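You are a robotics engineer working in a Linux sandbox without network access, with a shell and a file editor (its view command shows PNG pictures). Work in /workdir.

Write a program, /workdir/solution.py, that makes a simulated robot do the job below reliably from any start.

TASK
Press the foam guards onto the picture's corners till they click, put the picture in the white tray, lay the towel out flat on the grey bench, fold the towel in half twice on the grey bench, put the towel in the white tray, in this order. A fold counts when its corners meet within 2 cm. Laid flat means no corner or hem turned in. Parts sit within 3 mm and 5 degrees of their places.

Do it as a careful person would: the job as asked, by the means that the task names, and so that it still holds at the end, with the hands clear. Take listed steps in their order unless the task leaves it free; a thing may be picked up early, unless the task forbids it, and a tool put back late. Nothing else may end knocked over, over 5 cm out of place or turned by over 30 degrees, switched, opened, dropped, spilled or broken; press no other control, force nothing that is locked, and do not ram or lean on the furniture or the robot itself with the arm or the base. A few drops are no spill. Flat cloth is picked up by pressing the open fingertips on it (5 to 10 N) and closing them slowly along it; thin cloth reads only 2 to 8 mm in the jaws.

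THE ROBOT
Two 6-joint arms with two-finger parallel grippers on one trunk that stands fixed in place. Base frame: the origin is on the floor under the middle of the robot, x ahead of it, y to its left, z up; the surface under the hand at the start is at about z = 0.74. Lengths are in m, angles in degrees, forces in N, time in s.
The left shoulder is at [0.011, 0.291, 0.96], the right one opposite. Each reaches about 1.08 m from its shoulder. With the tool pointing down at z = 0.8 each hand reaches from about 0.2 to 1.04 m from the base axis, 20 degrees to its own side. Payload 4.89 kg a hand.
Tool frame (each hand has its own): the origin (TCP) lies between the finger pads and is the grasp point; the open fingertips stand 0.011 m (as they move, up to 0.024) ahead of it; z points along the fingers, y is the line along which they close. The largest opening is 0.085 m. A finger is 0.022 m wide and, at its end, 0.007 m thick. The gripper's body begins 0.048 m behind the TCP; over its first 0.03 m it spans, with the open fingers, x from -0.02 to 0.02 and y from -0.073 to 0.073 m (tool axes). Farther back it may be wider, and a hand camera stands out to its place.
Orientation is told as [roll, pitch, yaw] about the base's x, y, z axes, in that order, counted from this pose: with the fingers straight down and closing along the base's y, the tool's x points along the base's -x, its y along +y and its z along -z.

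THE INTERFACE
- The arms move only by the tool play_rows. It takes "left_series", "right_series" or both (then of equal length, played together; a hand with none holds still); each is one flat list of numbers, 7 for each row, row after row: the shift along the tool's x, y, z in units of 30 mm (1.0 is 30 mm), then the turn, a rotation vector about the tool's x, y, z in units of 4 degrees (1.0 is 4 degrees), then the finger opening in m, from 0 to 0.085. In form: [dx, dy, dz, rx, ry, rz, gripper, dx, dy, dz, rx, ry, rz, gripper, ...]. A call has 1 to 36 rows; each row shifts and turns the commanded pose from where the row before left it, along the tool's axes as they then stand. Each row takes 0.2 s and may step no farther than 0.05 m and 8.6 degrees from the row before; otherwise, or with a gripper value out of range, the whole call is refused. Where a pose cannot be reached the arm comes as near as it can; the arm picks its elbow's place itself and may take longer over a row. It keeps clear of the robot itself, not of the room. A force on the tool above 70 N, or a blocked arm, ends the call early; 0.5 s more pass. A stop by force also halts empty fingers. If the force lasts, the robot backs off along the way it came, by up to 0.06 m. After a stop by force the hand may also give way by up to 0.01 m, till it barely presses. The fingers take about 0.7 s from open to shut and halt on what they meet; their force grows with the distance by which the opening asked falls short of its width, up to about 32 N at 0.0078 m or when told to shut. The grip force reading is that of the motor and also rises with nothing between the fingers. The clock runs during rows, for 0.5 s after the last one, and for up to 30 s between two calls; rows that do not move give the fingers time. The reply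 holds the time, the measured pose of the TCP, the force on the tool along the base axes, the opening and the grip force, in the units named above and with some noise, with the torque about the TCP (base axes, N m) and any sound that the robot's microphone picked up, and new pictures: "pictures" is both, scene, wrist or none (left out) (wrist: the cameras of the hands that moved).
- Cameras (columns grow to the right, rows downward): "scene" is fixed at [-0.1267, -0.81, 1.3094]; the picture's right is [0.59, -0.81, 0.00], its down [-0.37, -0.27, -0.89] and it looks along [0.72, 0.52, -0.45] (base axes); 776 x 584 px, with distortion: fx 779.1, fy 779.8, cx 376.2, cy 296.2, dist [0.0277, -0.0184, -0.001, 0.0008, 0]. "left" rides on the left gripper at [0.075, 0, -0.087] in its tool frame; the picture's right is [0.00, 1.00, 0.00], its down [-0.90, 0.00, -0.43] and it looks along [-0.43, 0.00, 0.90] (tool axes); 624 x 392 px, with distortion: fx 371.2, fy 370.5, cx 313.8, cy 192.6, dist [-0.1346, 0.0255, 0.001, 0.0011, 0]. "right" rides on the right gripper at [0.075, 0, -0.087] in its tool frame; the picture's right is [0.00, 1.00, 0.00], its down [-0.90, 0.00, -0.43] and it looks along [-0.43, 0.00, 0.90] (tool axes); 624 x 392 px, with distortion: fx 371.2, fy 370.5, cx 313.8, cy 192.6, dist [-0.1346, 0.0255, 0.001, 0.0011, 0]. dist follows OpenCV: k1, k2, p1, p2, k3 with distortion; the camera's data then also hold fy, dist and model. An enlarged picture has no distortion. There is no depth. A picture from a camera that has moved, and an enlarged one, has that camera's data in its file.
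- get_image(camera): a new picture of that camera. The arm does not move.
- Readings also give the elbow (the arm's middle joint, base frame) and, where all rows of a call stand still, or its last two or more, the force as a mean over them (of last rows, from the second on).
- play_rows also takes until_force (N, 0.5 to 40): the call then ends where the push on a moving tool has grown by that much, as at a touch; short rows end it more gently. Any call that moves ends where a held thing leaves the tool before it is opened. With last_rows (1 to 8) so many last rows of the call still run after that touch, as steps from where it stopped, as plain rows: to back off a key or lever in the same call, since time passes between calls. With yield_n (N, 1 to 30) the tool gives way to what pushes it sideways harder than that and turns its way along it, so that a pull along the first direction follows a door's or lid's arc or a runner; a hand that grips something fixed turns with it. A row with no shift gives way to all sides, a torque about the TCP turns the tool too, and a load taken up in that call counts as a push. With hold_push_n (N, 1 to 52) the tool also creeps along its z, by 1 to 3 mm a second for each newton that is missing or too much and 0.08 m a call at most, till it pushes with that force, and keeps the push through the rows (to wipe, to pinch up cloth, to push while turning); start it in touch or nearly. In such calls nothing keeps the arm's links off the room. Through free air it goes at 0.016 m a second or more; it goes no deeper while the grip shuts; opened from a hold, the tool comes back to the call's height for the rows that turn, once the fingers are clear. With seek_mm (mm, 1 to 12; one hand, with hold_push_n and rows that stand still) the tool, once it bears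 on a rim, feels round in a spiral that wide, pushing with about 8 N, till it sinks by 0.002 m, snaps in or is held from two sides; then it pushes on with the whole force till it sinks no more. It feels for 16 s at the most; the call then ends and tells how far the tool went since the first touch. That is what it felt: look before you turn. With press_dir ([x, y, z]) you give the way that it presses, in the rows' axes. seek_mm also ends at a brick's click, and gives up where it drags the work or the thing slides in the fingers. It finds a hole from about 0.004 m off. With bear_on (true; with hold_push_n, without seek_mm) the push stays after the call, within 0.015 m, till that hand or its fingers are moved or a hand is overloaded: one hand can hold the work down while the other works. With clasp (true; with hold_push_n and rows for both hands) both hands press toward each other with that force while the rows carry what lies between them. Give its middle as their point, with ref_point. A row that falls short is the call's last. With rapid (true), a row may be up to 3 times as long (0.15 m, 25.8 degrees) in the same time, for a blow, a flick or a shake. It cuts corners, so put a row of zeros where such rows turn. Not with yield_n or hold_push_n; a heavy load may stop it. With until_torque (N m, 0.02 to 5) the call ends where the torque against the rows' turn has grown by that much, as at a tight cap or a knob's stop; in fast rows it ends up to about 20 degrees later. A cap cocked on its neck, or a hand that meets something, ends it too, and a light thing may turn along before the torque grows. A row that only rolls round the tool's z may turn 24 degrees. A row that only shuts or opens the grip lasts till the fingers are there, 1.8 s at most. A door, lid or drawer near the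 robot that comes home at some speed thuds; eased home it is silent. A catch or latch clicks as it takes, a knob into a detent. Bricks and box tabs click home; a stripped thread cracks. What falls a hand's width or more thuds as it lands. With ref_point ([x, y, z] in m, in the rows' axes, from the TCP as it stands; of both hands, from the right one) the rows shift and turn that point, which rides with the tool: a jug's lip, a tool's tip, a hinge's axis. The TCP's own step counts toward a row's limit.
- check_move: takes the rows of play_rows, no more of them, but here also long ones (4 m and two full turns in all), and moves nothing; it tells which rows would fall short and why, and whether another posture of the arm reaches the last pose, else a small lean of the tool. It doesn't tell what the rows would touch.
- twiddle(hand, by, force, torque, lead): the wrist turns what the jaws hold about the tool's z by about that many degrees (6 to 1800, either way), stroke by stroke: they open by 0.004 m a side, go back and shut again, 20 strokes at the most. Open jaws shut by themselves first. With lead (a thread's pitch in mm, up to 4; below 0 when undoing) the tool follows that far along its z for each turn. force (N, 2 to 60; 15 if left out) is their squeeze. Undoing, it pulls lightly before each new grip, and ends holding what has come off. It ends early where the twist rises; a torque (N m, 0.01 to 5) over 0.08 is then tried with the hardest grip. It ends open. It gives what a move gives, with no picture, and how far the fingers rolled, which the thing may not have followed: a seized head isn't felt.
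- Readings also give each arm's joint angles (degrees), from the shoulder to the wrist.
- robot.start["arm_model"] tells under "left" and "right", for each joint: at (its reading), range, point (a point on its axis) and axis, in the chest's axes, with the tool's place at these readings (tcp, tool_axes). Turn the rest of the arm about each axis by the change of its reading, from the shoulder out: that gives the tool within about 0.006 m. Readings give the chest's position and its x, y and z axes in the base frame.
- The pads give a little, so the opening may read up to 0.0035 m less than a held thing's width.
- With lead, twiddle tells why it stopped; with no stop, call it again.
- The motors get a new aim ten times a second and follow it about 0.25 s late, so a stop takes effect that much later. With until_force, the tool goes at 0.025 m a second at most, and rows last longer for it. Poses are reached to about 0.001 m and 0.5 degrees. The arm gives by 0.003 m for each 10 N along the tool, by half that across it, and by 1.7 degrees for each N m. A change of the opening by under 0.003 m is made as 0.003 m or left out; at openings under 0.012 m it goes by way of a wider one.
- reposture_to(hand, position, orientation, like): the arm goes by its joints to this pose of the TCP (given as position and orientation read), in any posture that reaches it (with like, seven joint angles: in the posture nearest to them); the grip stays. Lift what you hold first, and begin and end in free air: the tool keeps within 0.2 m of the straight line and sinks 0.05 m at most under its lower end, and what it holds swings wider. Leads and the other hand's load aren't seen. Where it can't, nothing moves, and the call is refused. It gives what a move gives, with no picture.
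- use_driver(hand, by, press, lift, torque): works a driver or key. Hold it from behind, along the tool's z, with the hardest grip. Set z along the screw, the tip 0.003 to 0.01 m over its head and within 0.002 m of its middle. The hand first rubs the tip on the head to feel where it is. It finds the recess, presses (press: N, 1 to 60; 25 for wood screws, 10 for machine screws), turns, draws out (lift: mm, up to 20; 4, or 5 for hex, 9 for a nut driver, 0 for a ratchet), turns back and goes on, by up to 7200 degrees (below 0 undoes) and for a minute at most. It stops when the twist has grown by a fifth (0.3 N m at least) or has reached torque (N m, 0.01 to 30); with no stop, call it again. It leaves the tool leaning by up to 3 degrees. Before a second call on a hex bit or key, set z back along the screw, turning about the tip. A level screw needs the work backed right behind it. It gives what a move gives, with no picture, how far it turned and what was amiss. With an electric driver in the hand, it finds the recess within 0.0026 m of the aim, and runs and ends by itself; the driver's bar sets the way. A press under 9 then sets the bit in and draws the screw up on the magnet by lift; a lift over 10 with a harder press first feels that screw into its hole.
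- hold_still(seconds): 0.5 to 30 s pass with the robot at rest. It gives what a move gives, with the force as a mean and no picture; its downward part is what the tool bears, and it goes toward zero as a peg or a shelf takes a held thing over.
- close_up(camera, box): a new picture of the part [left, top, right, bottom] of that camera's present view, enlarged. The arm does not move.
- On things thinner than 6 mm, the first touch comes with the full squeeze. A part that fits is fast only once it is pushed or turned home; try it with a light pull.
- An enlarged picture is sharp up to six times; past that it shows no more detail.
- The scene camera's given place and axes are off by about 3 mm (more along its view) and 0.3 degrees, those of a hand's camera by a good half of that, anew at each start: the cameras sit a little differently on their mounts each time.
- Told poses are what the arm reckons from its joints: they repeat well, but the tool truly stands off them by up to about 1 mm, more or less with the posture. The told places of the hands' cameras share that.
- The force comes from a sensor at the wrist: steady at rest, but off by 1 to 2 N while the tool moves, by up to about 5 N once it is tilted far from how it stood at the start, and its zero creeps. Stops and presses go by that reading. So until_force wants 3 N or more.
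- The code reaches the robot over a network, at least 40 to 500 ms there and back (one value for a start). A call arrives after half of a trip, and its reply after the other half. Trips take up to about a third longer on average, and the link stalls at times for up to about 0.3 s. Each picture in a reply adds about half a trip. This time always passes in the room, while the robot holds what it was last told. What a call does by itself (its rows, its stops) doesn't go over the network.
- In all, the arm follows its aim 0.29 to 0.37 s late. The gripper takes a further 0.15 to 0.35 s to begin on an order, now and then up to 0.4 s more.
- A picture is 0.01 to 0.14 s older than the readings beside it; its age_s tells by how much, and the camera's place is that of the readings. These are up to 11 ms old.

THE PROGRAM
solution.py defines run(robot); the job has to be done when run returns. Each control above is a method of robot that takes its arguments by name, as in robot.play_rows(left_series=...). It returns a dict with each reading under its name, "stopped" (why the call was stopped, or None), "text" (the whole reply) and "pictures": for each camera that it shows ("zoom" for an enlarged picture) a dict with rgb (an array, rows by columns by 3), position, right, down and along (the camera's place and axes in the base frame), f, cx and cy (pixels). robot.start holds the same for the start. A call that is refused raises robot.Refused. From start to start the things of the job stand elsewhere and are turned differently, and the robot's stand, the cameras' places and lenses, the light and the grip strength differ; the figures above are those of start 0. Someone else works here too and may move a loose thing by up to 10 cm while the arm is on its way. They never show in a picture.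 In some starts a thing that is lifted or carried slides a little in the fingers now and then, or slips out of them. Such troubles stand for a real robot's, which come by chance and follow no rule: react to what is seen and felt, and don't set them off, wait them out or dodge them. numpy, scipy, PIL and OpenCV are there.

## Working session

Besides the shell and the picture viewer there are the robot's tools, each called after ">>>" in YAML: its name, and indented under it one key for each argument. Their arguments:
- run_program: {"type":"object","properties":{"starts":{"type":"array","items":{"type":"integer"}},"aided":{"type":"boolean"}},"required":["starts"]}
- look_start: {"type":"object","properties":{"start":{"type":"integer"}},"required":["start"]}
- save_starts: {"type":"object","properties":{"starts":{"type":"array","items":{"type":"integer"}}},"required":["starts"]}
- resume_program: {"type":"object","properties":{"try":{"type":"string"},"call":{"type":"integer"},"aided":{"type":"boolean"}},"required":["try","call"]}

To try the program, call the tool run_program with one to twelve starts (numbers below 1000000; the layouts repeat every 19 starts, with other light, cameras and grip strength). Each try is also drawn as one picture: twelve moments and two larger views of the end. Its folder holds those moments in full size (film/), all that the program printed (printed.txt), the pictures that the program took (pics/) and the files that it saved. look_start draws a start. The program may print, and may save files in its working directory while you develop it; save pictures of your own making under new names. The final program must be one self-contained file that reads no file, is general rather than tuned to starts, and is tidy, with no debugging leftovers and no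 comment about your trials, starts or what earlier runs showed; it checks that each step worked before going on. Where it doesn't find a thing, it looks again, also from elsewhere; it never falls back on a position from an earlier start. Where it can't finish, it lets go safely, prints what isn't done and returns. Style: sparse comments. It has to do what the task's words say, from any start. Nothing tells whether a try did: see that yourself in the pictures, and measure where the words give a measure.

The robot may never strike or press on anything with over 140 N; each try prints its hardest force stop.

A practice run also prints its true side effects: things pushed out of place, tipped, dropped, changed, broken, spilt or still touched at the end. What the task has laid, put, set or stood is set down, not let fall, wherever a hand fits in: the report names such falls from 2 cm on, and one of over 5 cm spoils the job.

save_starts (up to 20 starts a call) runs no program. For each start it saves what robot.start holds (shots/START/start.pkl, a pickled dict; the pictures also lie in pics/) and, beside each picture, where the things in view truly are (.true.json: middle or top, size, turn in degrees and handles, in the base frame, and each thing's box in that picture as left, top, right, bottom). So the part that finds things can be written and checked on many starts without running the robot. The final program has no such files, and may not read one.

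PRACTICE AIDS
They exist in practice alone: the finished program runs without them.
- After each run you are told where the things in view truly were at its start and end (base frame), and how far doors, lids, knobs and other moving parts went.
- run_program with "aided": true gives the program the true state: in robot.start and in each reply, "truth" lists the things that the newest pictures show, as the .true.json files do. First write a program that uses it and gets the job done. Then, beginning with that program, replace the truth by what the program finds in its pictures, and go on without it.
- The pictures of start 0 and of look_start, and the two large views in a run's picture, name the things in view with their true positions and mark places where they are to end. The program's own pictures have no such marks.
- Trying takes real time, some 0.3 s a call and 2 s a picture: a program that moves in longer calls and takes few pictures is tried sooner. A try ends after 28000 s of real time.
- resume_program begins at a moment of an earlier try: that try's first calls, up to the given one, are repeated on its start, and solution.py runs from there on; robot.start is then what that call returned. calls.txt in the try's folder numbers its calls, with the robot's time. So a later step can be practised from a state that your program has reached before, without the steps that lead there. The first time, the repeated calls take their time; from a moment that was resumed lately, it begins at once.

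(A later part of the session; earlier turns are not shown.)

View /workdir/pics/m1.png

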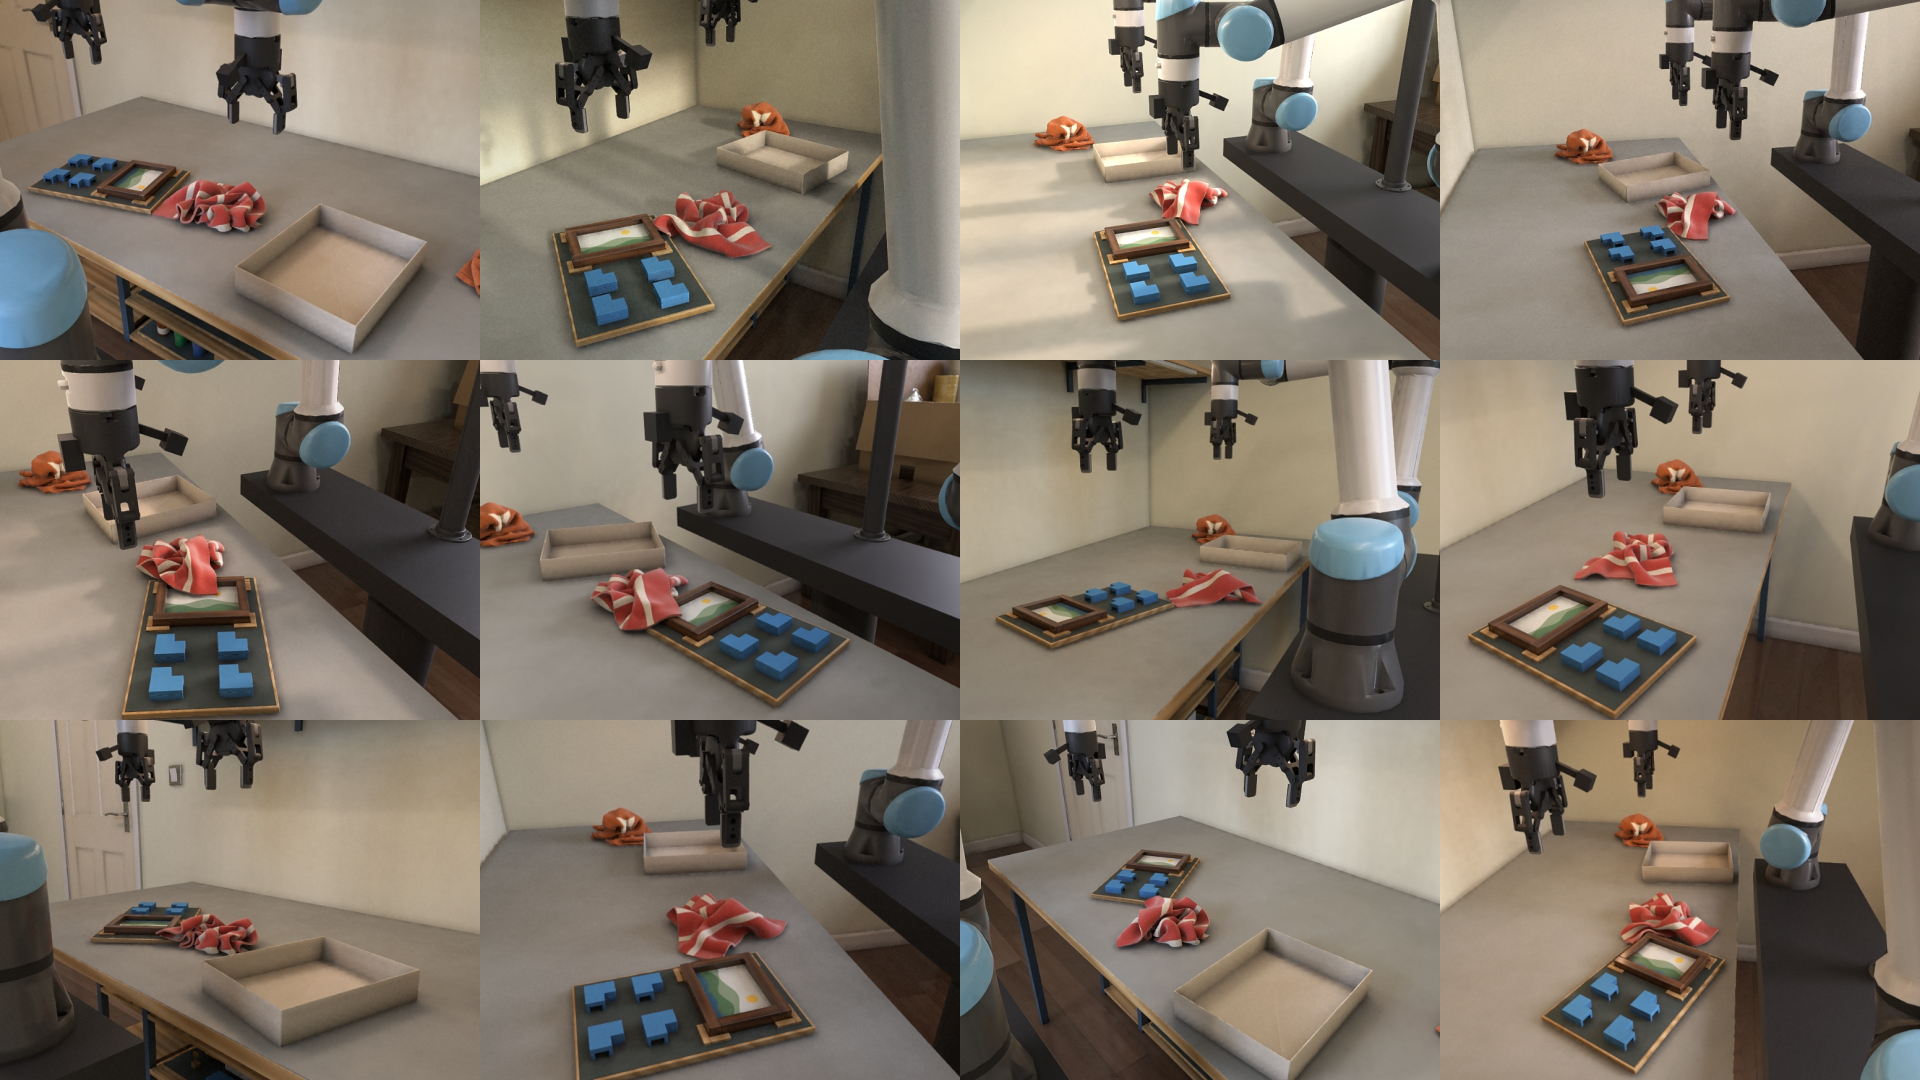

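View /workdir/pics/m2.png

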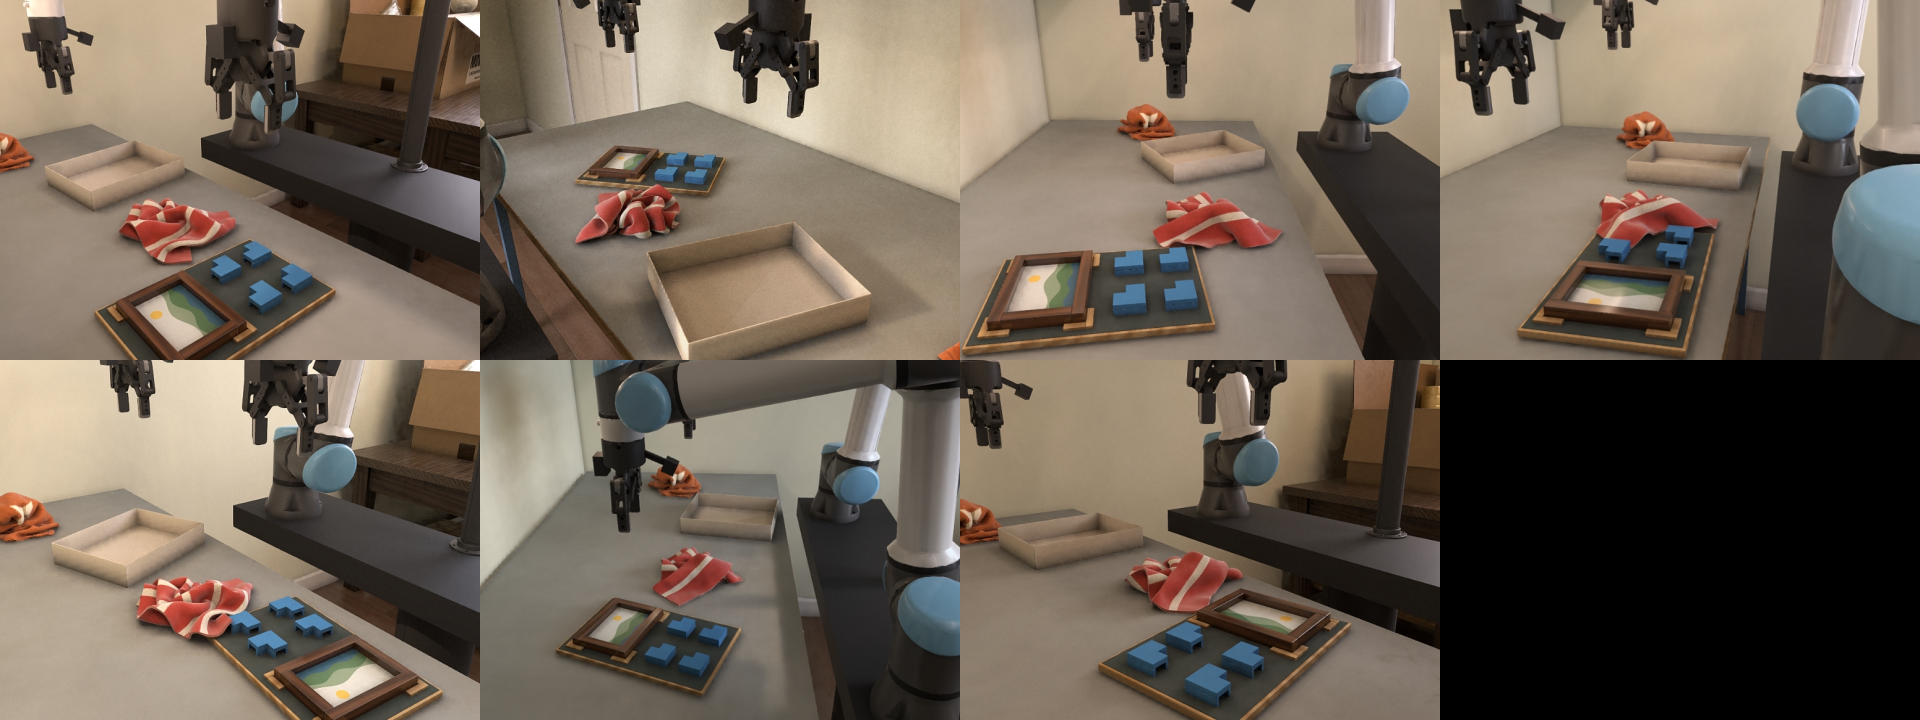

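```bash
cd /workdir; mkdir -p dev; cat > dev/base.py <<'E'
import math
import numpy as np
import cv2
from scipy.spatial.transform import Rotation as Rot

HOME = np.diag([-1.0, 1.0, -1.0])
UP = np.array([0.0, 0.0, 1.0])
OPEN = 0.085


def unit(v):
    v = np.asarray(v, float)
    return v / (np.linalg.norm(v) + 1e-12)


def wrap(a, period=360.0):
    return (a + period / 2) % period - period / 2


def heading(a):
    return np.array([math.cos(math.radians(a)), math.sin(math.radians(a)), 0.0])


def bearing(v):
    return math.degrees(math.atan2(v[1], v[0]))


def turn(axis, a):
    return Rot.from_rotvec(unit(axis) * math.radians(a)).as_matrix()


def down(yaw, pitch=0.0, roll=0.0):
    return Rot.from_euler('xyz', [roll, pitch, yaw], degrees=True).as_matrix() @ HOME


def at(p, z):
    return np.array([p[0], p[1], z], float)


class Rig:
    def __init__(self, robot):
        self.robot = robot
        self.pos, self.rot, self.grip = {}, {}, {}
        self.take(robot.start)
        for h in ('left', 'right'):
            self.grip[h] = OPEN

    def take(self, r):
        self.last = r
        for h in ('left', 'right'):
            if h + '_position' in r:
                self.pos[h] = np.array(r[h + '_position'], float)
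                o = r[h + '_orientation']
                self.rot[h] = down(o[2], o[1], o[0])
        return r

    def rows(self, h, way, n=None, step=0.045, ang=8.0):
        p, R, g = self.pos[h], self.rot[h], self.grip[h]
        out = []
        for w in way:
            p1 = p if w[0] is None else np.asarray(w[0], float)
            R1 = R if w[1] is None else w[1]
            g1 = g if len(w) < 3 or w[2] is None else w[2]
            rv = Rot.from_matrix(R.T @ R1).as_rotvec(degrees=True)
            k = max(1, math.ceil(np.linalg.norm(p1 - p) / step), math.ceil(np.linalg.norm(rv) / ang), w[3] if len(w) > 3 else 1)
            d = (p1 - p) / k
            dR = Rot.from_rotvec(rv / k, degrees=True).as_matrix()
            for i in range(k):
                out.append([*(R.T @ d / 0.03), *(rv / k / 4), g1])
                R = R @ dR
            p, R, g = p1, R1, g1
        return out

    def move(self, h, *way, pictures='none', step=0.045, **kw):
        rows = self.rows(h, way, step=step)
        for i in range(0, len(rows), 36):
            part = rows[i:i + 36]
            r = self.take(self.robot.play_rows(**{h + '_series': [float(x) for row in part for x in row]},
                                               pictures=pictures if i + 36 >= len(rows) else 'none', **kw))
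            self.grip[h] = part[-1][6]
            if r['stopped']:
                break
        return r
E
cat > dev/e1.py <<'E'
import pickle
def run(robot):
    g = Rig(robot)
    T = robot.start['truth']
    print(type(T)); 
    T = T['things'] if isinstance(T, dict) else T
    pic = [t for t in T if t['name']=='picture'][0]
    gs = [t for t in T if t['name']=='corner guard']
    c = np.array(pic['centre']); yaw = pic['yaw']
    def view(target, yaw, pitch, dist):
        R = down(yaw, pitch)
        along = R @ np.array([-0.43,0,0.903])
        cam = target - along*dist
        p = cam - R @ np.array([0.075,0,-0.087])
        r = g.move('left', (p, R), pictures='wrist')
        print(p, r['text'])
        return r
    view(c, wrap(yaw,180), 25, 0.25)
    r = robot.close_up(camera='left', box=[100,0,520,270]); print(r['text']); print({k:v for k,v in r['pictures']['zoom'].items() if k!='rgb'})
    gc = np.mean([t['centre'] for t in gs],0)
    view(gc, wrap(yaw,180), 25, 0.22)
    view(np.array(gs[3]['centre']), wrap(yaw,180)+45, -20, 0.22)
    robot.close_up(camera='left', box=[210,120,410,260])
    view(np.array(gs[2]['centre']), wrap(yaw,180), -30, 0.22)
    robot.close_up(camera='left', box=[210,120,410,260])
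    view(c+heading(yaw)*0.085, wrap(yaw,180), -25, 0.25)
    robot.close_up(camera='left', box=[150,100,470,280])
    robot.close_up(camera='scene', box=[40,220,200,340])
    robot.close_up(camera='scene', box=[140,230,300,350])
    print(robot.check_move(left_series=[0,0,0,0,0,10,0.085])['text'])
E
cat dev/base.py dev/e1.py > solution.py
```

```text
(no output)
```

>>> run_program:
  starts: [0]
  aided: true

```text
start 0: the program ran to its end; ended at 11 s after 12 calls; force stops 0; side effects: none; picture: runs/002_start0/film.png
truly, at the start (base frame, m): corner guard middle [0.6, 0.221, 0.763], turned -164.0 degrees; corner guard middle [0.622, 0.148, 0.763], turned -164.0 degrees; corner guard middle [0.504, 0.193, 0.763], turned -164.0 degrees; corner guard middle [0.526, 0.12, 0.763], turned -164.0 degrees; picture middle [0.61, 0.011, 0.764], turned -164.0 degrees; white tray top [0.565, -0.541, 0.744], turned -94.0 degrees; towel middle [0.634, -0.219, 0.759], its own corners [[0.586, -0.234, 0.743], [0.639, -0.338, 0.743], [0.727, -0.087, 0.744], [0.532, -0.11, 0.743]], 31% lying open; grey bench top [0.77, -0.22, 0.74], turned -90.0 degrees; white tray middle [0.565, -0.541, 0.767], turned -94.0 degrees; picture board middle [0.588, 0.086, 0.749], turned -164.0 degrees
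truly, at the end (base frame, m): corner guard middle [0.6, 0.221, 0.763], turned -164.0 degrees; corner guard middle [0.622, 0.148, 0.763], turned -164.0 degrees; corner guard middle [0.504, 0.193, 0.763], turned -164.0 degrees; corner guard middle [0.526, 0.12, 0.763], turned -164.0 degrees; picture middle [0.61, 0.011, 0.764], turned -164.0 degrees; white tray top [0.565, -0.541, 0.744], turned -94.0 degrees; towel middle [0.634, -0.219, 0.759], its own corners [[0.586, -0.234, 0.743], [0.639, -0.338, 0.743], [0.727, -0.087, 0.744], [0.532, -0.11, 0.743]], 31% lying open; grey bench top [0.77, -0.22, 0.74], turned -90.0 degrees; picture board middle [0.588, 0.086, 0.749], turned -164.0 degrees; white tray middle [0.565, -0.541, 0.767], turned -94.0 degrees
 axes: [[1.0, 0.0001, 0.0], [-0.0001, 1.0, 0.0], [0.0, 0.0, 1.0]]
[0.49855592 0.07048958 0.86122248] t: 6.0
left_position: [0.4987, 0.0699, 0.8619]
left_orientation: [-0.1, -20.3, 61.1]
left_force: [0.2, 0.4, -1.0]
left_ft_torque: [-0.02, 0.03, 0.0]
left_finger_gap: 0.0851
left_finger_force: 0.0
left_joint angles: [33.5, 23.6, 0.0, 107.6, 129.6, 110.2, 94.8]
left_elbow: [0.1981, 0.3199, 1.3499]
right_position: [0.5492, -0.3742, 1.0162]
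right_orientation: [0.0, 0.0, 0.0]
right_force: [-0.1, 0.8, 0.9]
right_ft_torque: [-0.12, -0.01, 0.0]
right_finger_gap: 0.0851
right_finger_force: 0.1
right_joint angles: [-10.5, 0.2, 0.0, 108.6, 108.9, 90.0, -10.5]
right_elbow: [0.063, -0.4129, 1.385]
left joints allow a turn about the tool's z of: [270.0, -80.0]
chest position: [0.0001, 0.0001, 0.96]
chest axes: [[1.0, 0.0, 0.0], [0.0, 1.0, -0.0001], [0.0, 0.0001, 1.0]]
[0.43401621 0.17293247 0.8499004 ] t: 8.2
left_position: [0.4334, 0.1737, 0.8496]
left_orientation: [-0.5, -29.8, 16.2]
left_force: [0.7, 0.1, -0.6]
left_ft_torque: [-0.02, 0.03, -0.01]
left_finger_gap: 0.0851
left_finger_force: 0.1
left_joint angles: [26.5, 12.8, 0.0, 141.8, 177.7, 109.3, 38.5]
left_elbow: [0.1411, 0.3719, 1.3741]
right_position: [0.5492, -0.3741, 1.0163]
right_orientation: [0.0, 0.0, 0.0]
right_force: [0.4, 0.8, 0.3]
right_ft_torque: [-0.12, 0.06, -0.01]
right_finger_gap: 0.0851
right_finger_force: 0.0
right_joint angles: [-10.5, 0.2, 0.0, 108.6, 108.9, 90.0, -10.5]
right_elbow: [0.063, -0.4129, 1.385]
left joints allow a turn about the tool's z of: [210.0, -130.0]
chest position: [0.0, 0.0, 0.96]
chest axes: [[1.0, 0.0001, 0.0001], [-0.0001, 1.0, 0.0], [-0.0001, 0.0, 1.0]]
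[ 0.44361205 -0.03671098  0.87601511] t: 10.2
left_position: [0.4446, -0.038, 0.8746]
left_orientation: [0.4, -25.2, 16.0]
left_force: [0.9, -0.1, -0.8]
left_ft_torque: [-0.02, 0.08, -0.01]
left_finger_gap: 0.0851
left_finger_force: 0.1
left_joint angles: [45.9, 24.0, 0.0, 110.6, 146.6, 112.3, 59.7]
left_elbow: [0.175, 0.2909, 1.3482]
right_position: [0.5493, -0.3741, 1.0163]
right_orientation: [0.0, 0.0, 0.0]
right_force: [-0.2, 0.5, 0.0]
right_ft_torque: [-0.07, -0.03, -0.01]
right_finger_gap: 0.0851
right_finger_force: 0.0
right_joint angles: [-10.5, 0.2, 0.0, 108.6, 108.9, 90.0, -10.5]
right_elbow: [0.063, -0.4129, 1.385]
left joints allow a turn about the tool's z of: [230.0, -110.0]
chest position: [0.0001, 0.0001, 0.96]
chest axes: [[1.0, 0.0, 0.0], [0.0, 1.0, -0.0001], [0.0, 0.0001, 1.0]]
every row is in reach
```

```bash
cd /workdir; ls -R runs/002_start0; cat runs/002_start0/calls.txt; grep -v -E "^(left|right|chest)" runs/002_start0/printed.txt; cat > dev/mont.py <<'E'
import sys,cv2,numpy as np
# mont.py out cols width files...
out,cols,w=sys.argv[1],int(sys.argv[2]),int(sys.argv[3]); fs=sys.argv[4:]
ims=[]
for f in fs:
    im=cv2.imread(f); im=cv2.resize(im,(w,int(im.shape[0]*w/im.shape[1])),interpolation=cv2.INTER_AREA if w<im.shape[1] else cv2.INTER_CUBIC)
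    cv2.putText(im,f.split('/')[-1][:-4],(4,14),0,0.5,(0,255,255),1); ims.append(im)
rows=[]
for i in range(0,len(ims),cols):
    r=ims[i:i+cols]; h=max(x.shape[0] for x in r)
    r=[np.pad(x,((0,h-x.shape[0]),(0,0),(0,0))) for x in r]
    r=np.hstack(r); rows.append(np.pad(r,((0,0),(0,cols*w-r.shape[1]),(0,0))))
cv2.imwrite(out,np.vstack(rows))
E
python3 dev/mont.py pics/m.png 3 640 runs/002_start0/pics/*.png
```

```text
runs/002_start0:
calls.txt
film
film.png
pics
printed.txt
solution.py

runs/002_start0/film:
00_0s.png
01_0s.png
02_6s.png
03_6s.png
04_6s.png
05_6s.png
06_11s.png
07_11s.png
08_11s.png
09_11s.png
10_11s.png
11_11s.png

runs/002_start0/pics:
000_left.json
000_left.png
000_right.json
000_right.png
000_scene.json
000_scene.png
001_left.json
001_left.png
002_zoom.json
002_zoom.png
003_left.json
003_left.png
004_left.json
004_left.png
006_zoom.json
006_zoom.png
007_left.json
007_left.png
008_zoom.json
008_zoom.png
009_left.json
009_left.png
010_zoom.json
010_zoom.png
011_zoom.json
011_zoom.png
012_zoom.json
012_zoom.png
1 1.7 s play_rows
2 1.9 s close_up
3 3.6 s play_rows
4 6.0 s play_rows
5 6.2 s close_up
6 8.2 s play_rows
7 8.4 s close_up
8 10.2 s play_rows
9 10.5 s close_up
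10 10.7 s close_up
11 11.0 s close_up
12 11.2 s check_move
<class 'list'>
[0.63805277 0.019044   0.9034853 ] t: 1.7
1.32 times; it has an f, cx and cy of its own
{'position': array([0.6089, 0.0102, 1.0146]), 'right': array([-0.2759,  0.9612,  0.0027]), 'down': array([0.9611, 0.2759, 0.008 ]), 'along': array([ 0.007 ,  0.0048, -1.    ]), 'f': 491.6, 'cx': 318.9, 'cy': 280.1, 'age_s': 0.031}
[0.59128601 0.17861088 0.87248165] t: 3.6
[0.49855592 0.07048958 0.86122248] t: 6.0
[0.43401621 0.17293247 0.8499004 ] t: 8.2
[ 0.44361205 -0.03671098  0.87601511] t: 10.2
every row is in reach
```

View /workdir/pics/m.png

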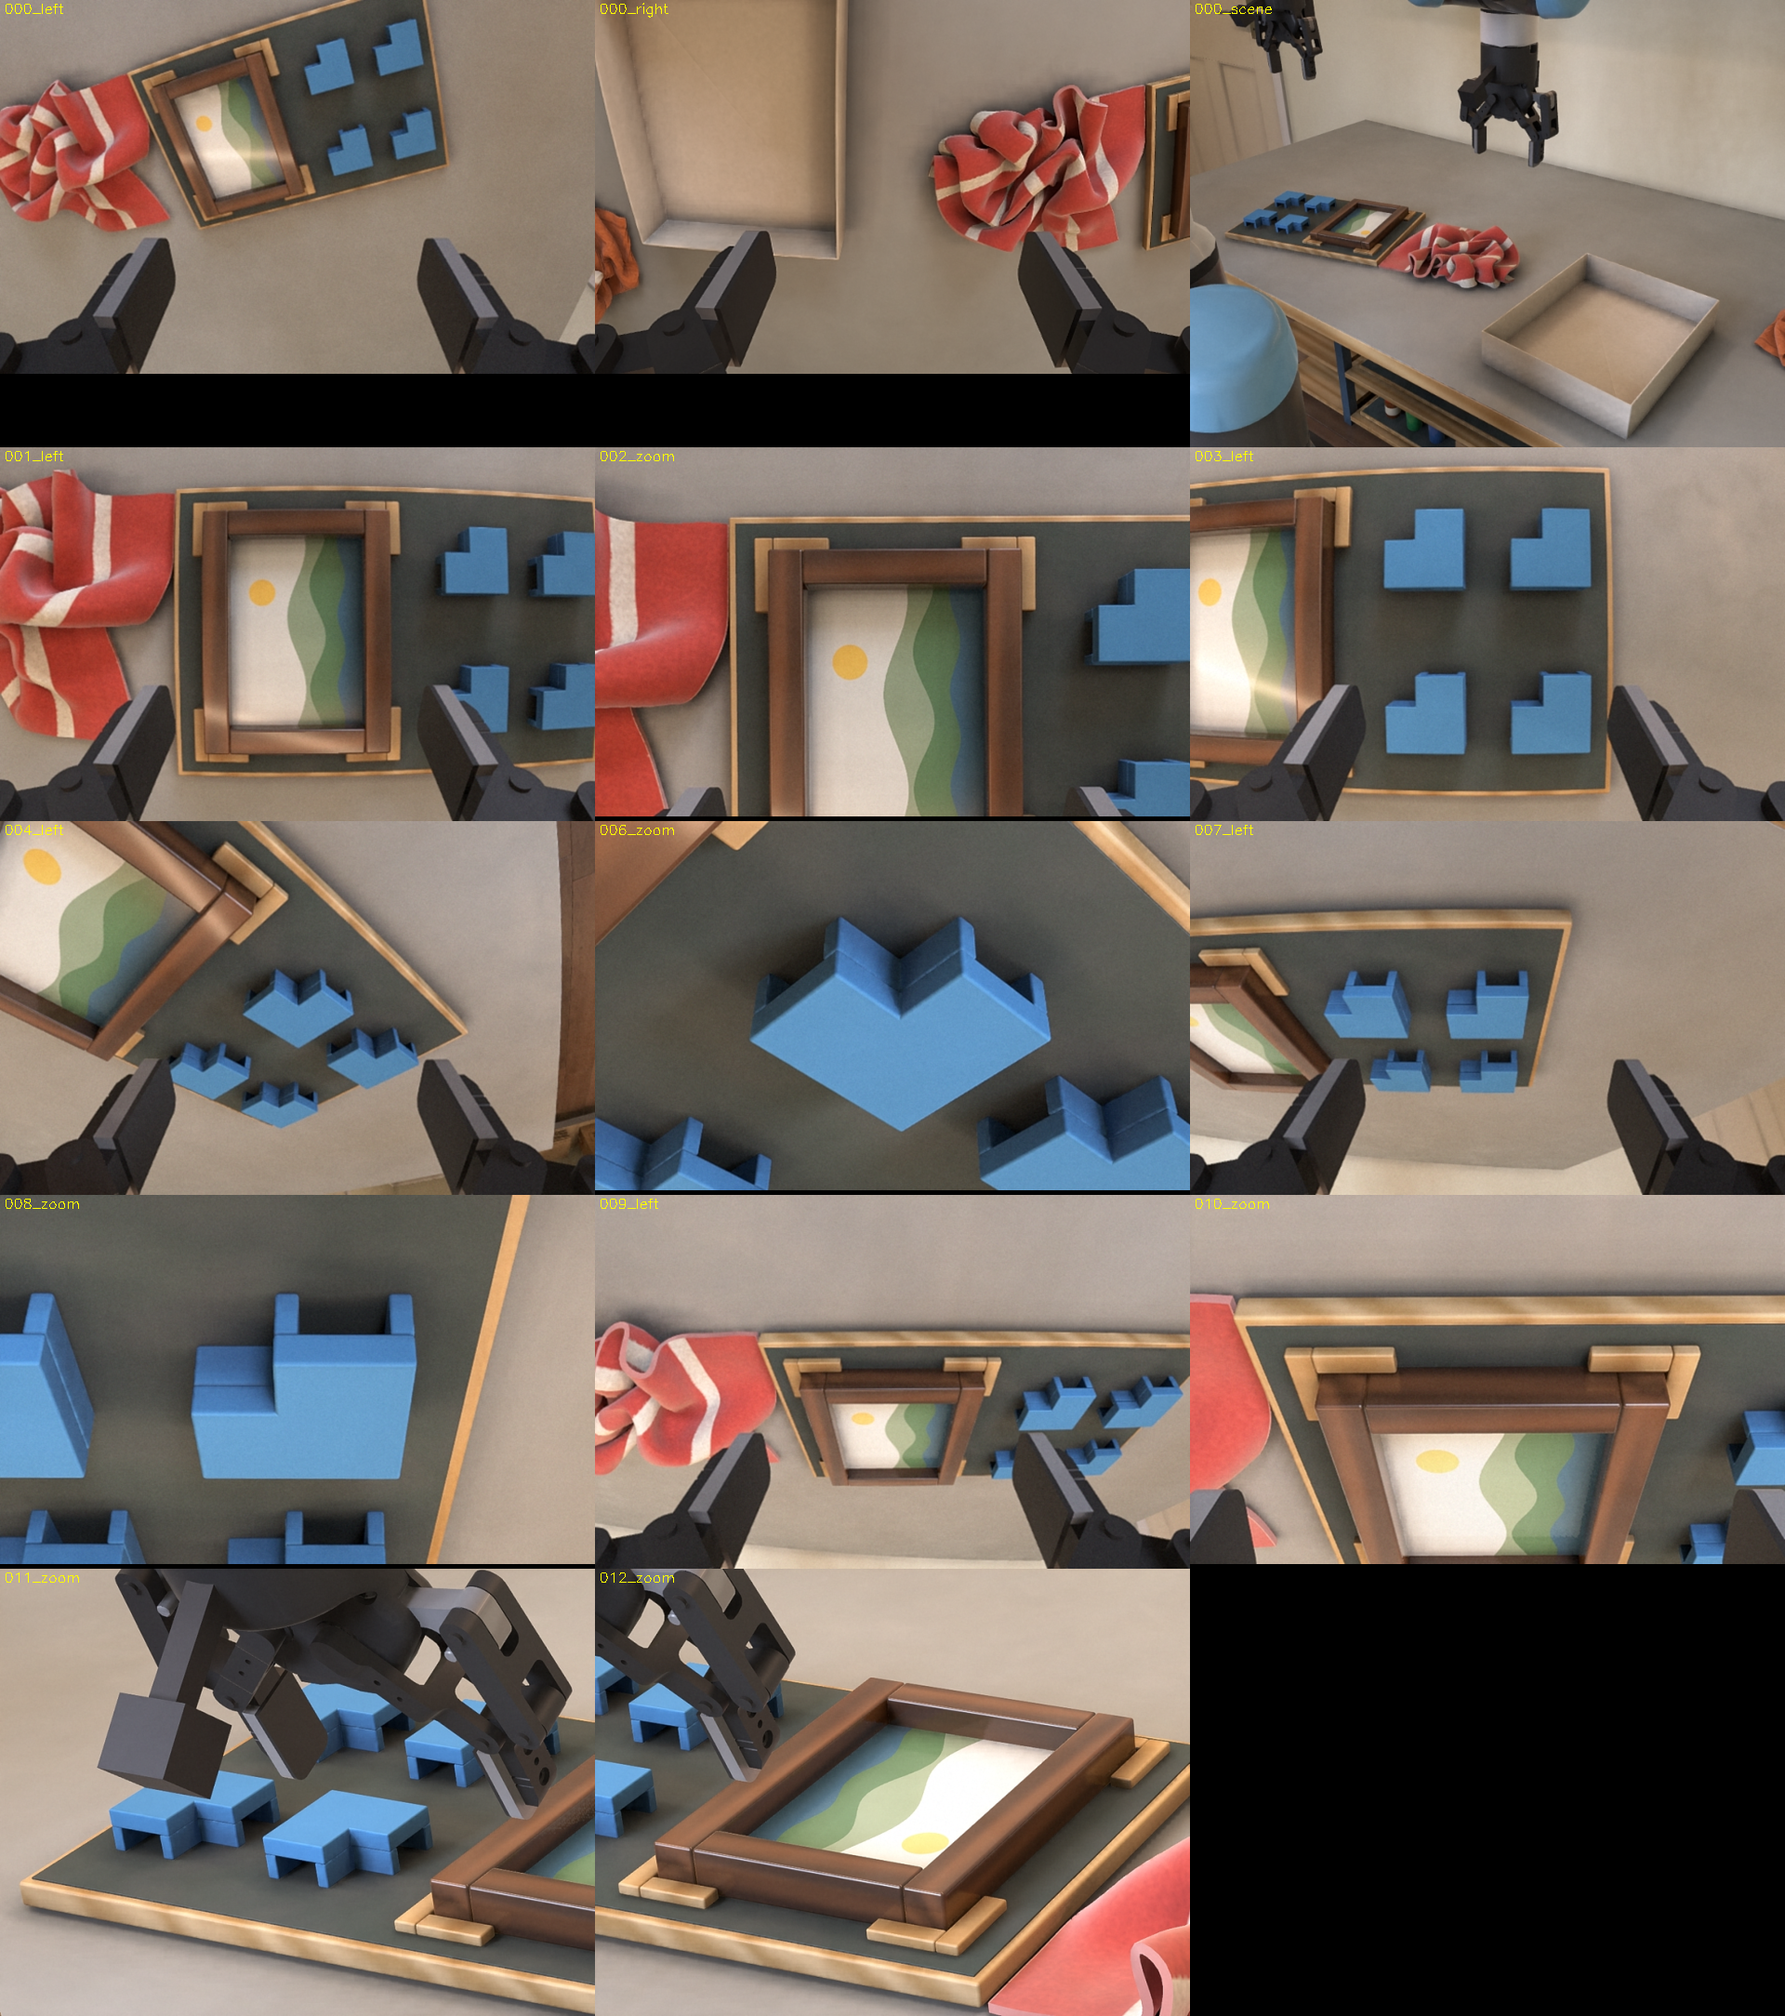

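```bash
cd /workdir; cat > dev/cam.py <<'E'
class View:
    """A picture with its camera."""

    def __init__(self, pic):
        self.rgb = np.ascontiguousarray(pic['rgb'][..., :3]).astype(np.uint8)
        self.c = np.array(pic['position'], float)
        axes = np.array([pic['right'], pic['down'], pic['along']], float)
        u, _, vt = np.linalg.svd(axes)
        self.A = u @ vt
        self.K = np.array([[pic['f'], 0, pic['cx']], [0, pic.get('fy', pic['f']), pic['cy']], [0, 0, 1.0]])
        self.dist = np.array(pic['dist'] if pic.get('dist') is not None else [0.0] * 5, float)
        self.h, self.w = self.rgb.shape[:2]

    def project(self, P):
        q = (np.asarray(P, float) - self.c) @ self.A.T
        z = np.maximum(q[..., 2], 1e-6)
        x, y = q[..., 0] / z, q[..., 1] / z
        r2 = x * x + y * y
        k1, k2, p1, p2, k3 = self.dist
        off = (q[..., 2] < 0.01) | (r2 > 1.6)
        r2 = np.minimum(r2, 1.6)
        k = 1 + r2 * (k1 + r2 * (k2 + r2 * k3))
        u = (x * k + 2 * p1 * x * y + p2 * (r2 + 2 * x * x)) * self.K[0, 0] + self.K[0, 2]
        v = (y * k + p1 * (r2 + 2 * y * y) + 2 * p2 * x * y) * self.K[1, 1] + self.K[1, 2]
        return np.stack([np.where(off, -1e4, u), np.where(off, -1e4, v)], -1)

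    def rays(self, uv):
        n = cv2.undistortPointsIter(np.asarray(uv, float).reshape(-1, 1, 2), self.K, self.dist, None, None,
                                    (cv2.TERM_CRITERIA_COUNT, 20, 0)).reshape(-1, 2)
        return np.c_[n, np.ones(len(n))] @ self.A

    def on_plane(self, uv, z):
        d = self.rays(uv)
        return self.c + d * ((z - self.c[2]) / np.minimum(d[:, 2], -1e-3))[:, None]

    def sample(self, P, img=None, nearest=False):
        uv = self.project(P).astype(np.float32)
        return cv2.remap(self.rgb if img is None else img, uv[..., 0], uv[..., 1],
                         cv2.INTER_NEAREST if nearest else cv2.INTER_LINEAR)
E
cat > dev/util.py <<'E'
import json,os,pickle,sys,glob
exec(open('/workdir/dev/base.py').read()); exec(open('/workdir/dev/cam.py').read())
def loadpic(p):
    p=p[:-4] if p.endswith('.png') else p
    j=json.load(open(p+'.json')); j['rgb']=cv2.imread(p+'.png')[...,::-1].copy(); return j
def load(p): return View(loadpic(p))
def ortho(v,c,yaw,half,res,z):
    a=np.arange(-half[0],half[0]+1e-9,res); b=np.arange(-half[1],half[1]+1e-9,res)
    P=at(c,z)+a[None,:,None]*heading(yaw)-b[:,None,None]*heading(yaw+90)
    return v.sample(P)
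def save(n,im): cv2.imwrite('/workdir/pics/'+n,np.ascontiguousarray(im[...,::-1]) if im.ndim==3 else im)
E
cat > /tmp/a.py <<'E'
exec(open('/workdir/dev/util.py').read())
def grid(im,half,res):
    im=im.copy()
    for k in range(-20,21):
        x=int(round((half[0]+k*.01)/res)); y=int(round((half[1]+k*.01)/res))
        o=im.copy(); cv2.line(o,(x,0),(x,9999),(255,255,0),1); cv2.line(o,(0,y),(9999,y),(255,255,0),1); im=cv2.addWeighted(im,.6 if k else .2,o,.4 if k else .8,0)
    return im
v=load('/workdir/runs/002_start0/pics/001_left')
a=grid(ortho(v,[.61,.011],-164,(.12,.09),.0002,.774),(.12,.09),.0002)
v=load('/workdir/runs/002_start0/pics/003_left')
b=grid(ortho(v,[.526,.12],-164,(.03,.0225),.0001,.773),(.03,.0225),.0001)
b=grid(ortho(v,[.526,.12],-164,(.03,.03),.0001,.773),(.03,.03),.0001)
b=np.pad(b,((0,a.shape[0]-b.shape[0]),(0,0),(0,0)))
save('m.png',np.hstack([a,b]))
# guard end face
v=load('/workdir/runs/002_start0/pics/008_zoom')
g=np.array([.504,.193,0])
a=np.arange(-.03,.03,.0001); z=np.arange(.78,.748,-.0001)
P=g+heading(-164)*.024+a[None,:,None]*heading(-164+90)+z[:,None,None]*UP
save('m2.png',grid(v.sample(P),(.03,.03),.0001))
E
python3 /tmp/a.py
```

```text
(no output)
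```

View /workdir/pics/m.png

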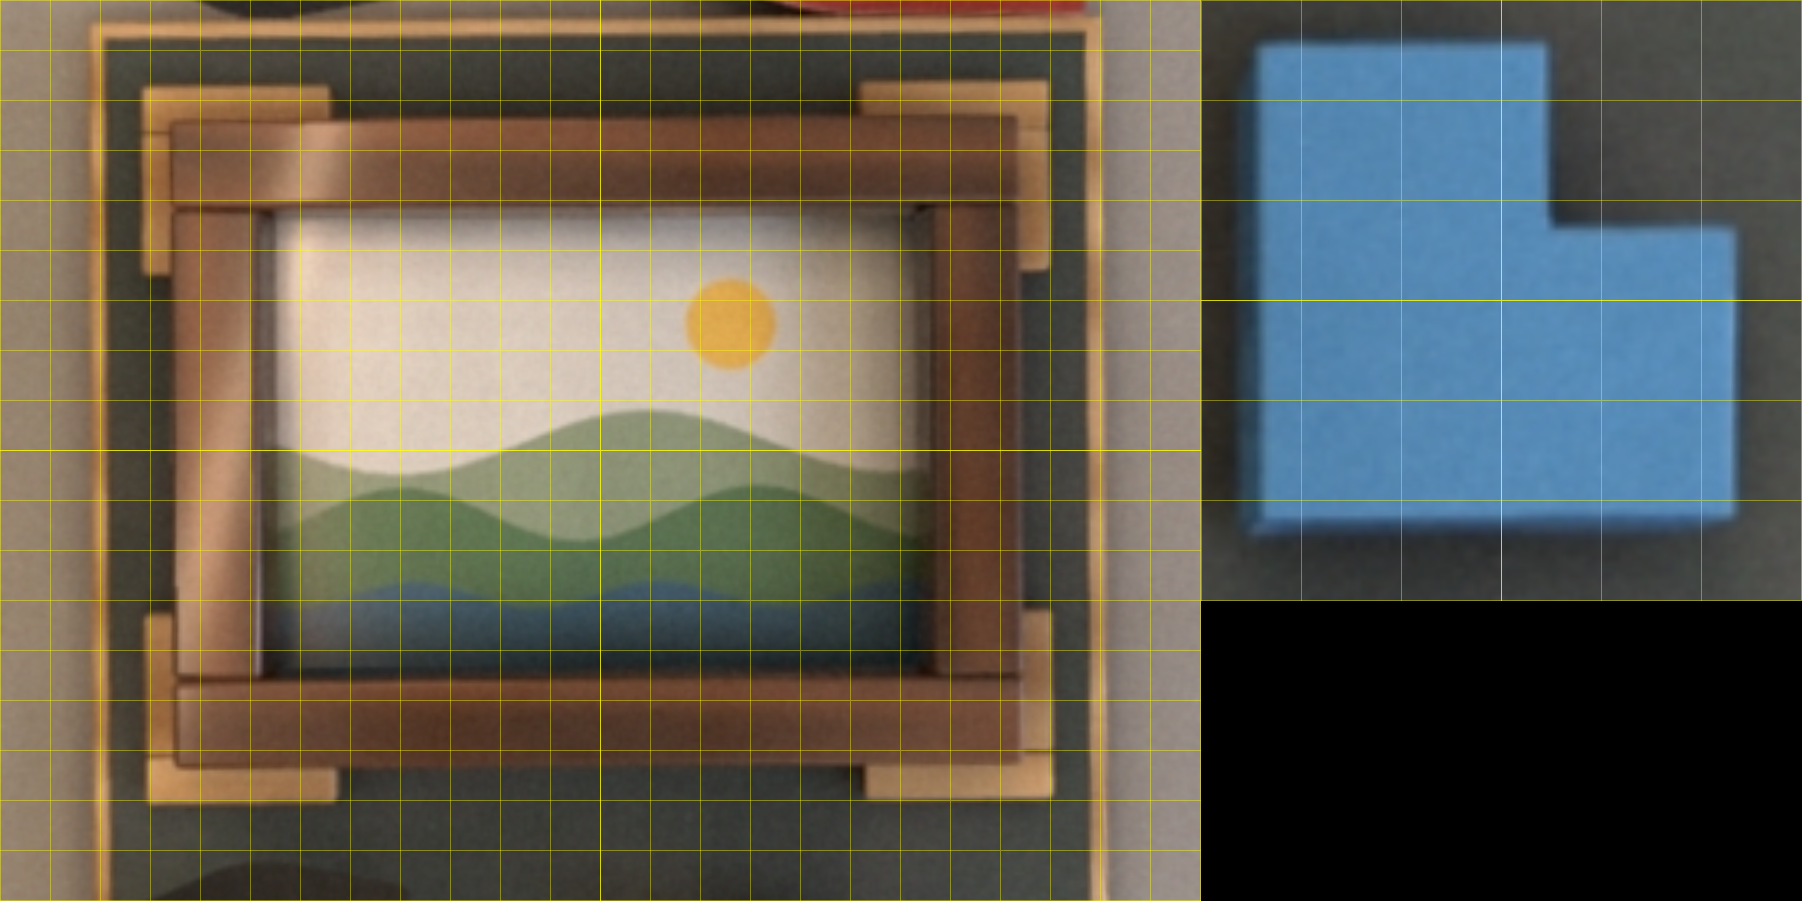

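View /workdir/pics/m2.png

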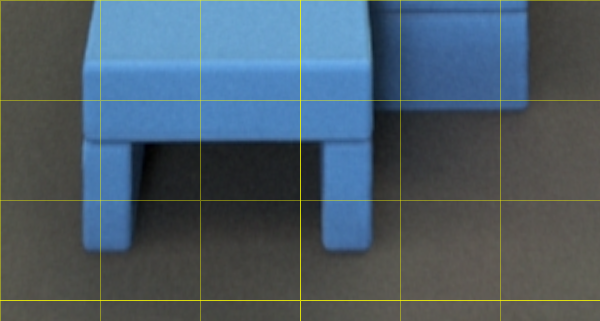

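```bash
cd /workdir; cat > dev/exp.py <<'E'
def brief(r, h):
    return f"t {r['t']} {h} {r[h+'_position']} {r[h+'_orientation']} F {r[h+'_force']} gap {r[h+'_finger_gap']} gf {r[h+'_finger_force']} stop {r['stopped']} " + ' | '.join(l for l in r['text'].split('\n') if not l.startswith(('left_','right_','chest','t:','left joints','right joints')))
def thing(r, name):
    return [t for t in r['truth'] if t['name']==name]
def both(g, lw, rw, step=0.045, pictures='none', **kw):
    a = g.rows('left', lw, step=step); b = g.rows('right', rw, step=step)
    n = max(len(a), len(b))
    a += [[0]*6+[a[-1][6]]]*(n-len(a)); b += [[0]*6+[b[-1][6]]]*(n-len(b))
    for i in range(0, n, 36):
        r = g.take(g.robot.play_rows(left_series=[float(x) for w in a[i:i+36] for x in w], right_series=[float(x) for w in b[i:i+36] for x in w], pictures=pictures if i+36>=n else 'none', **kw))
    g.grip['left']=a[-1][6]; g.grip['right']=b[-1][6]
    return r
E
cat > dev/e2.py <<'E'
import time
def pinch(g, h, p, yaw, w=0.04, pics='none'):
    R = down(yaw)
    r = g.move(h, (at(p, 0.85), R, w), (at(p, 0.775), R, w), pictures=pics); print(brief(r,h))
    r = g.move(h, (at(p, 0.74), R, w), until_force=4); print(brief(r,h))
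    way = [(None,None,w,3)] + [(None,None,x) for x in np.linspace(w,0,9)[1:]] + [(None,None,0,2)]
    r = g.move(h, *way, hold_push_n=7, pictures=pics); print(brief(r,h))
    return r
def run(robot):
    g = Rig(robot)
    C = np.array(thing(robot.start,'towel')[0]['own_corners'])
    m = np.array(thing(robot.start,'towel')[0]['centre'])
    d = unit(at(m-C[2],0))
    print(bearing(d))
    pinch(g,'left', C[2]+d*0.03, wrap(bearing(d)-90,180), pics='both')
    r = g.move('left',(at(g.pos['left'],0.85),None), pictures='both'); print(brief(r,'left'), thing(r,'towel'))
    r = g.move('left',([0.6,-0.1,1.1],down(0)), pictures='scene'); print(brief(r,'left'), thing(r,'towel'))
    r = g.move('left',([0.6,-0.1,1.4],down(0)), (None,None,None,5), pictures='both'); print(brief(r,'left'), thing(r,'towel'))
    r = g.move('right',([0.6,-0.5,1.1],down(90,-60)), pictures='both'); print(brief(r,'right'), thing(r,'towel'))
E
cat dev/base.py dev/cam.py dev/exp.py dev/e2.py > solution.py
```

```text
(no output)
```

>>> run_program:
  starts: [7]
  aided: true

```text
start 7: the program ran to its end; ended at 24 s after 7 calls; force stops 0; side effects: hand towel is still touched; picture: runs/003_start7/film.png
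truly, at the start (base frame, m): corner guard middle [0.521, 0.194, 0.763], turned -106.0 degrees; corner guard middle [0.595, 0.173, 0.763], turned -106.0 degrees; corner guard middle [0.494, 0.098, 0.763], turned -106.0 degrees; corner guard middle [0.568, 0.077, 0.763], turned -106.0 degrees; picture middle [0.704, 0.091, 0.764], turned -106.0 degrees; white tray top [0.545, -0.604, 0.744], turned -88.0 degrees; towel middle [0.658, -0.221, 0.759], its own corners [[0.612, -0.237, 0.743], [0.668, -0.339, 0.743], [0.76, -0.088, 0.743], [0.531, -0.131, 0.744]], 32% lying open; grey bench top [0.77, -0.27, 0.74], turned -90.0 degrees; picture board middle [0.629, 0.112, 0.749], turned -106.0 degrees; white tray middle [0.545, -0.604, 0.767], turned -88.0 degrees
truly, at the end (base frame, m): corner guard middle [0.521, 0.194, 0.763], turned -106.0 degrees; corner guard middle [0.595, 0.173, 0.763], turned -106.0 degrees; corner guard middle [0.494, 0.098, 0.763], turned -106.0 degrees; corner guard middle [0.568, 0.077, 0.763], turned -106.0 degrees; picture middle [0.704, 0.091, 0.764], turned -106.0 degrees; towel middle [0.607, -0.102, 0.96], its own corners [[0.586, -0.181, 0.743], [0.565, -0.019, 0.828], [0.593, -0.093, 1.187], [0.556, -0.135, 0.95]], 11% lying open; grey bench top [0.77, -0.27, 0.74], turned -90.0 degrees; white tray middle [0.545, -0.604, 0.767], turned -88.0 degrees
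-127.48522245578015
t 3.0 left [0.7419, -0.1119, 0.7753] [-0.3, 0.0, -37.6] F [0.1, 0.1, 0.3] gap 0.0401 gf 0.1 stop None 
t 4.7 left [0.742, -0.1121, 0.7662] [-0.3, -0.1, -37.6] F [0.4, -0.2, 2.4] gap 0.0401 gf 0.3 stop stopped in row 1 (left hand): the force on the tool changed by as much as was asked; the commanded pose now lies on the row's line, as far along as the tool got stopped in row 1 (left hand): the force on the tool changed by as much as was asked; the commanded pose now lies on the row's line, as far along as the tool got
t 13.3 left [0.7419, -0.1122, 0.7671] [0.1, -0.3, -37.6] F [0.6, -0.6, 6.9] gap 0.0053 gf 4.5 stop None 
t 15.3 left [0.7423, -0.1121, 0.8462] [0.1, -0.3, -37.7] F [-0.1, 0.0, -0.5] gap 0.0031 gf 27.2 stop None  [{'name': 'towel', 'centre': [0.662, -0.214, 0.761], 'corners': [[0.53, -0.13, 0.744], [0.641, -0.336, 0.752], [0.749, -0.266, 0.775], [0.769, -0.107, 0.812]], 'top_z': 0.825, 'own_corners': [[0.612, -0.237, 0.743], [0.668, -0.339, 0.743], [0.743, -0.1, 0.811], [0.53, -0.13, 0.744]], 'lies_open': 0.36}]
t 17.7 left [0.6008, -0.1007, 1.1008] [0.2, 0.4, 0.2] F [0.2, -0.3, -1.7] gap 0.0029 gf 26.1 stop None  [{'name': 'towel', 'centre': [0.613, -0.14, 0.852], 'corners': [[0.522, -0.123, 0.828], [0.608, -0.254, 0.749], [0.731, -0.167, 0.744], [0.625, -0.078, 1.058]], 'top_z': 1.08, 'own_corners': [[0.611, -0.231, 0.742], [0.731, -0.167, 0.744], [0.593, -0.093, 1.058], [0.522, -0.123, 0.828]], 'lies_open': 0.2}]
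t 19.6 left [0.5997, -0.1001, 1.23] [-0.1, -0.2, 0.0] F [0.4, -0.3, -0.6] gap 0.0029 gf 26.6 stop None left hand out of reach, approached as far as the arm can: row 4 (row 4: joint 3 at its end (1 is at the shoulder); short by 0.042 m and 0.0 degrees) [{'name': 'towel', 'centre': [0.609, -0.112, 0.96], 'corners': [[0.547, -0.145, 0.797], [0.676, -0.144, 0.775], [0.69, -0.107, 0.793], [0.558, -0.072, 0.822]], 'top_z': 1.209, 'own_corners': [[0.586, -0.181, 0.743], [0.558, -0.072, 0.822], [0.593, -0.092, 1.187], [0.563, -0.163, 0.955]], 'lies_open': 0.1}]
t 23.4 right [0.5994, -0.4995, 1.1005] [-0.8, -60.0, 90.5] F [1.1, 0.6, 0.8] gap 0.0852 gf 0.0 stop None  [{'name': 'towel', 'centre': [0.609, -0.101, 0.961], 'corners': [[0.549, -0.117, 0.807], [0.586, -0.181, 0.743], [0.68, -0.126, 0.78], [0.572, -0.014, 0.828]], 'top_z': 1.209, 'own_corners': [[0.586, -0.181, 0.743], [0.572, -0.014, 0.828], [0.593, -0.092, 1.187], [0.568, -0.143, 0.95]], 'lies_open': 0.11}]
```

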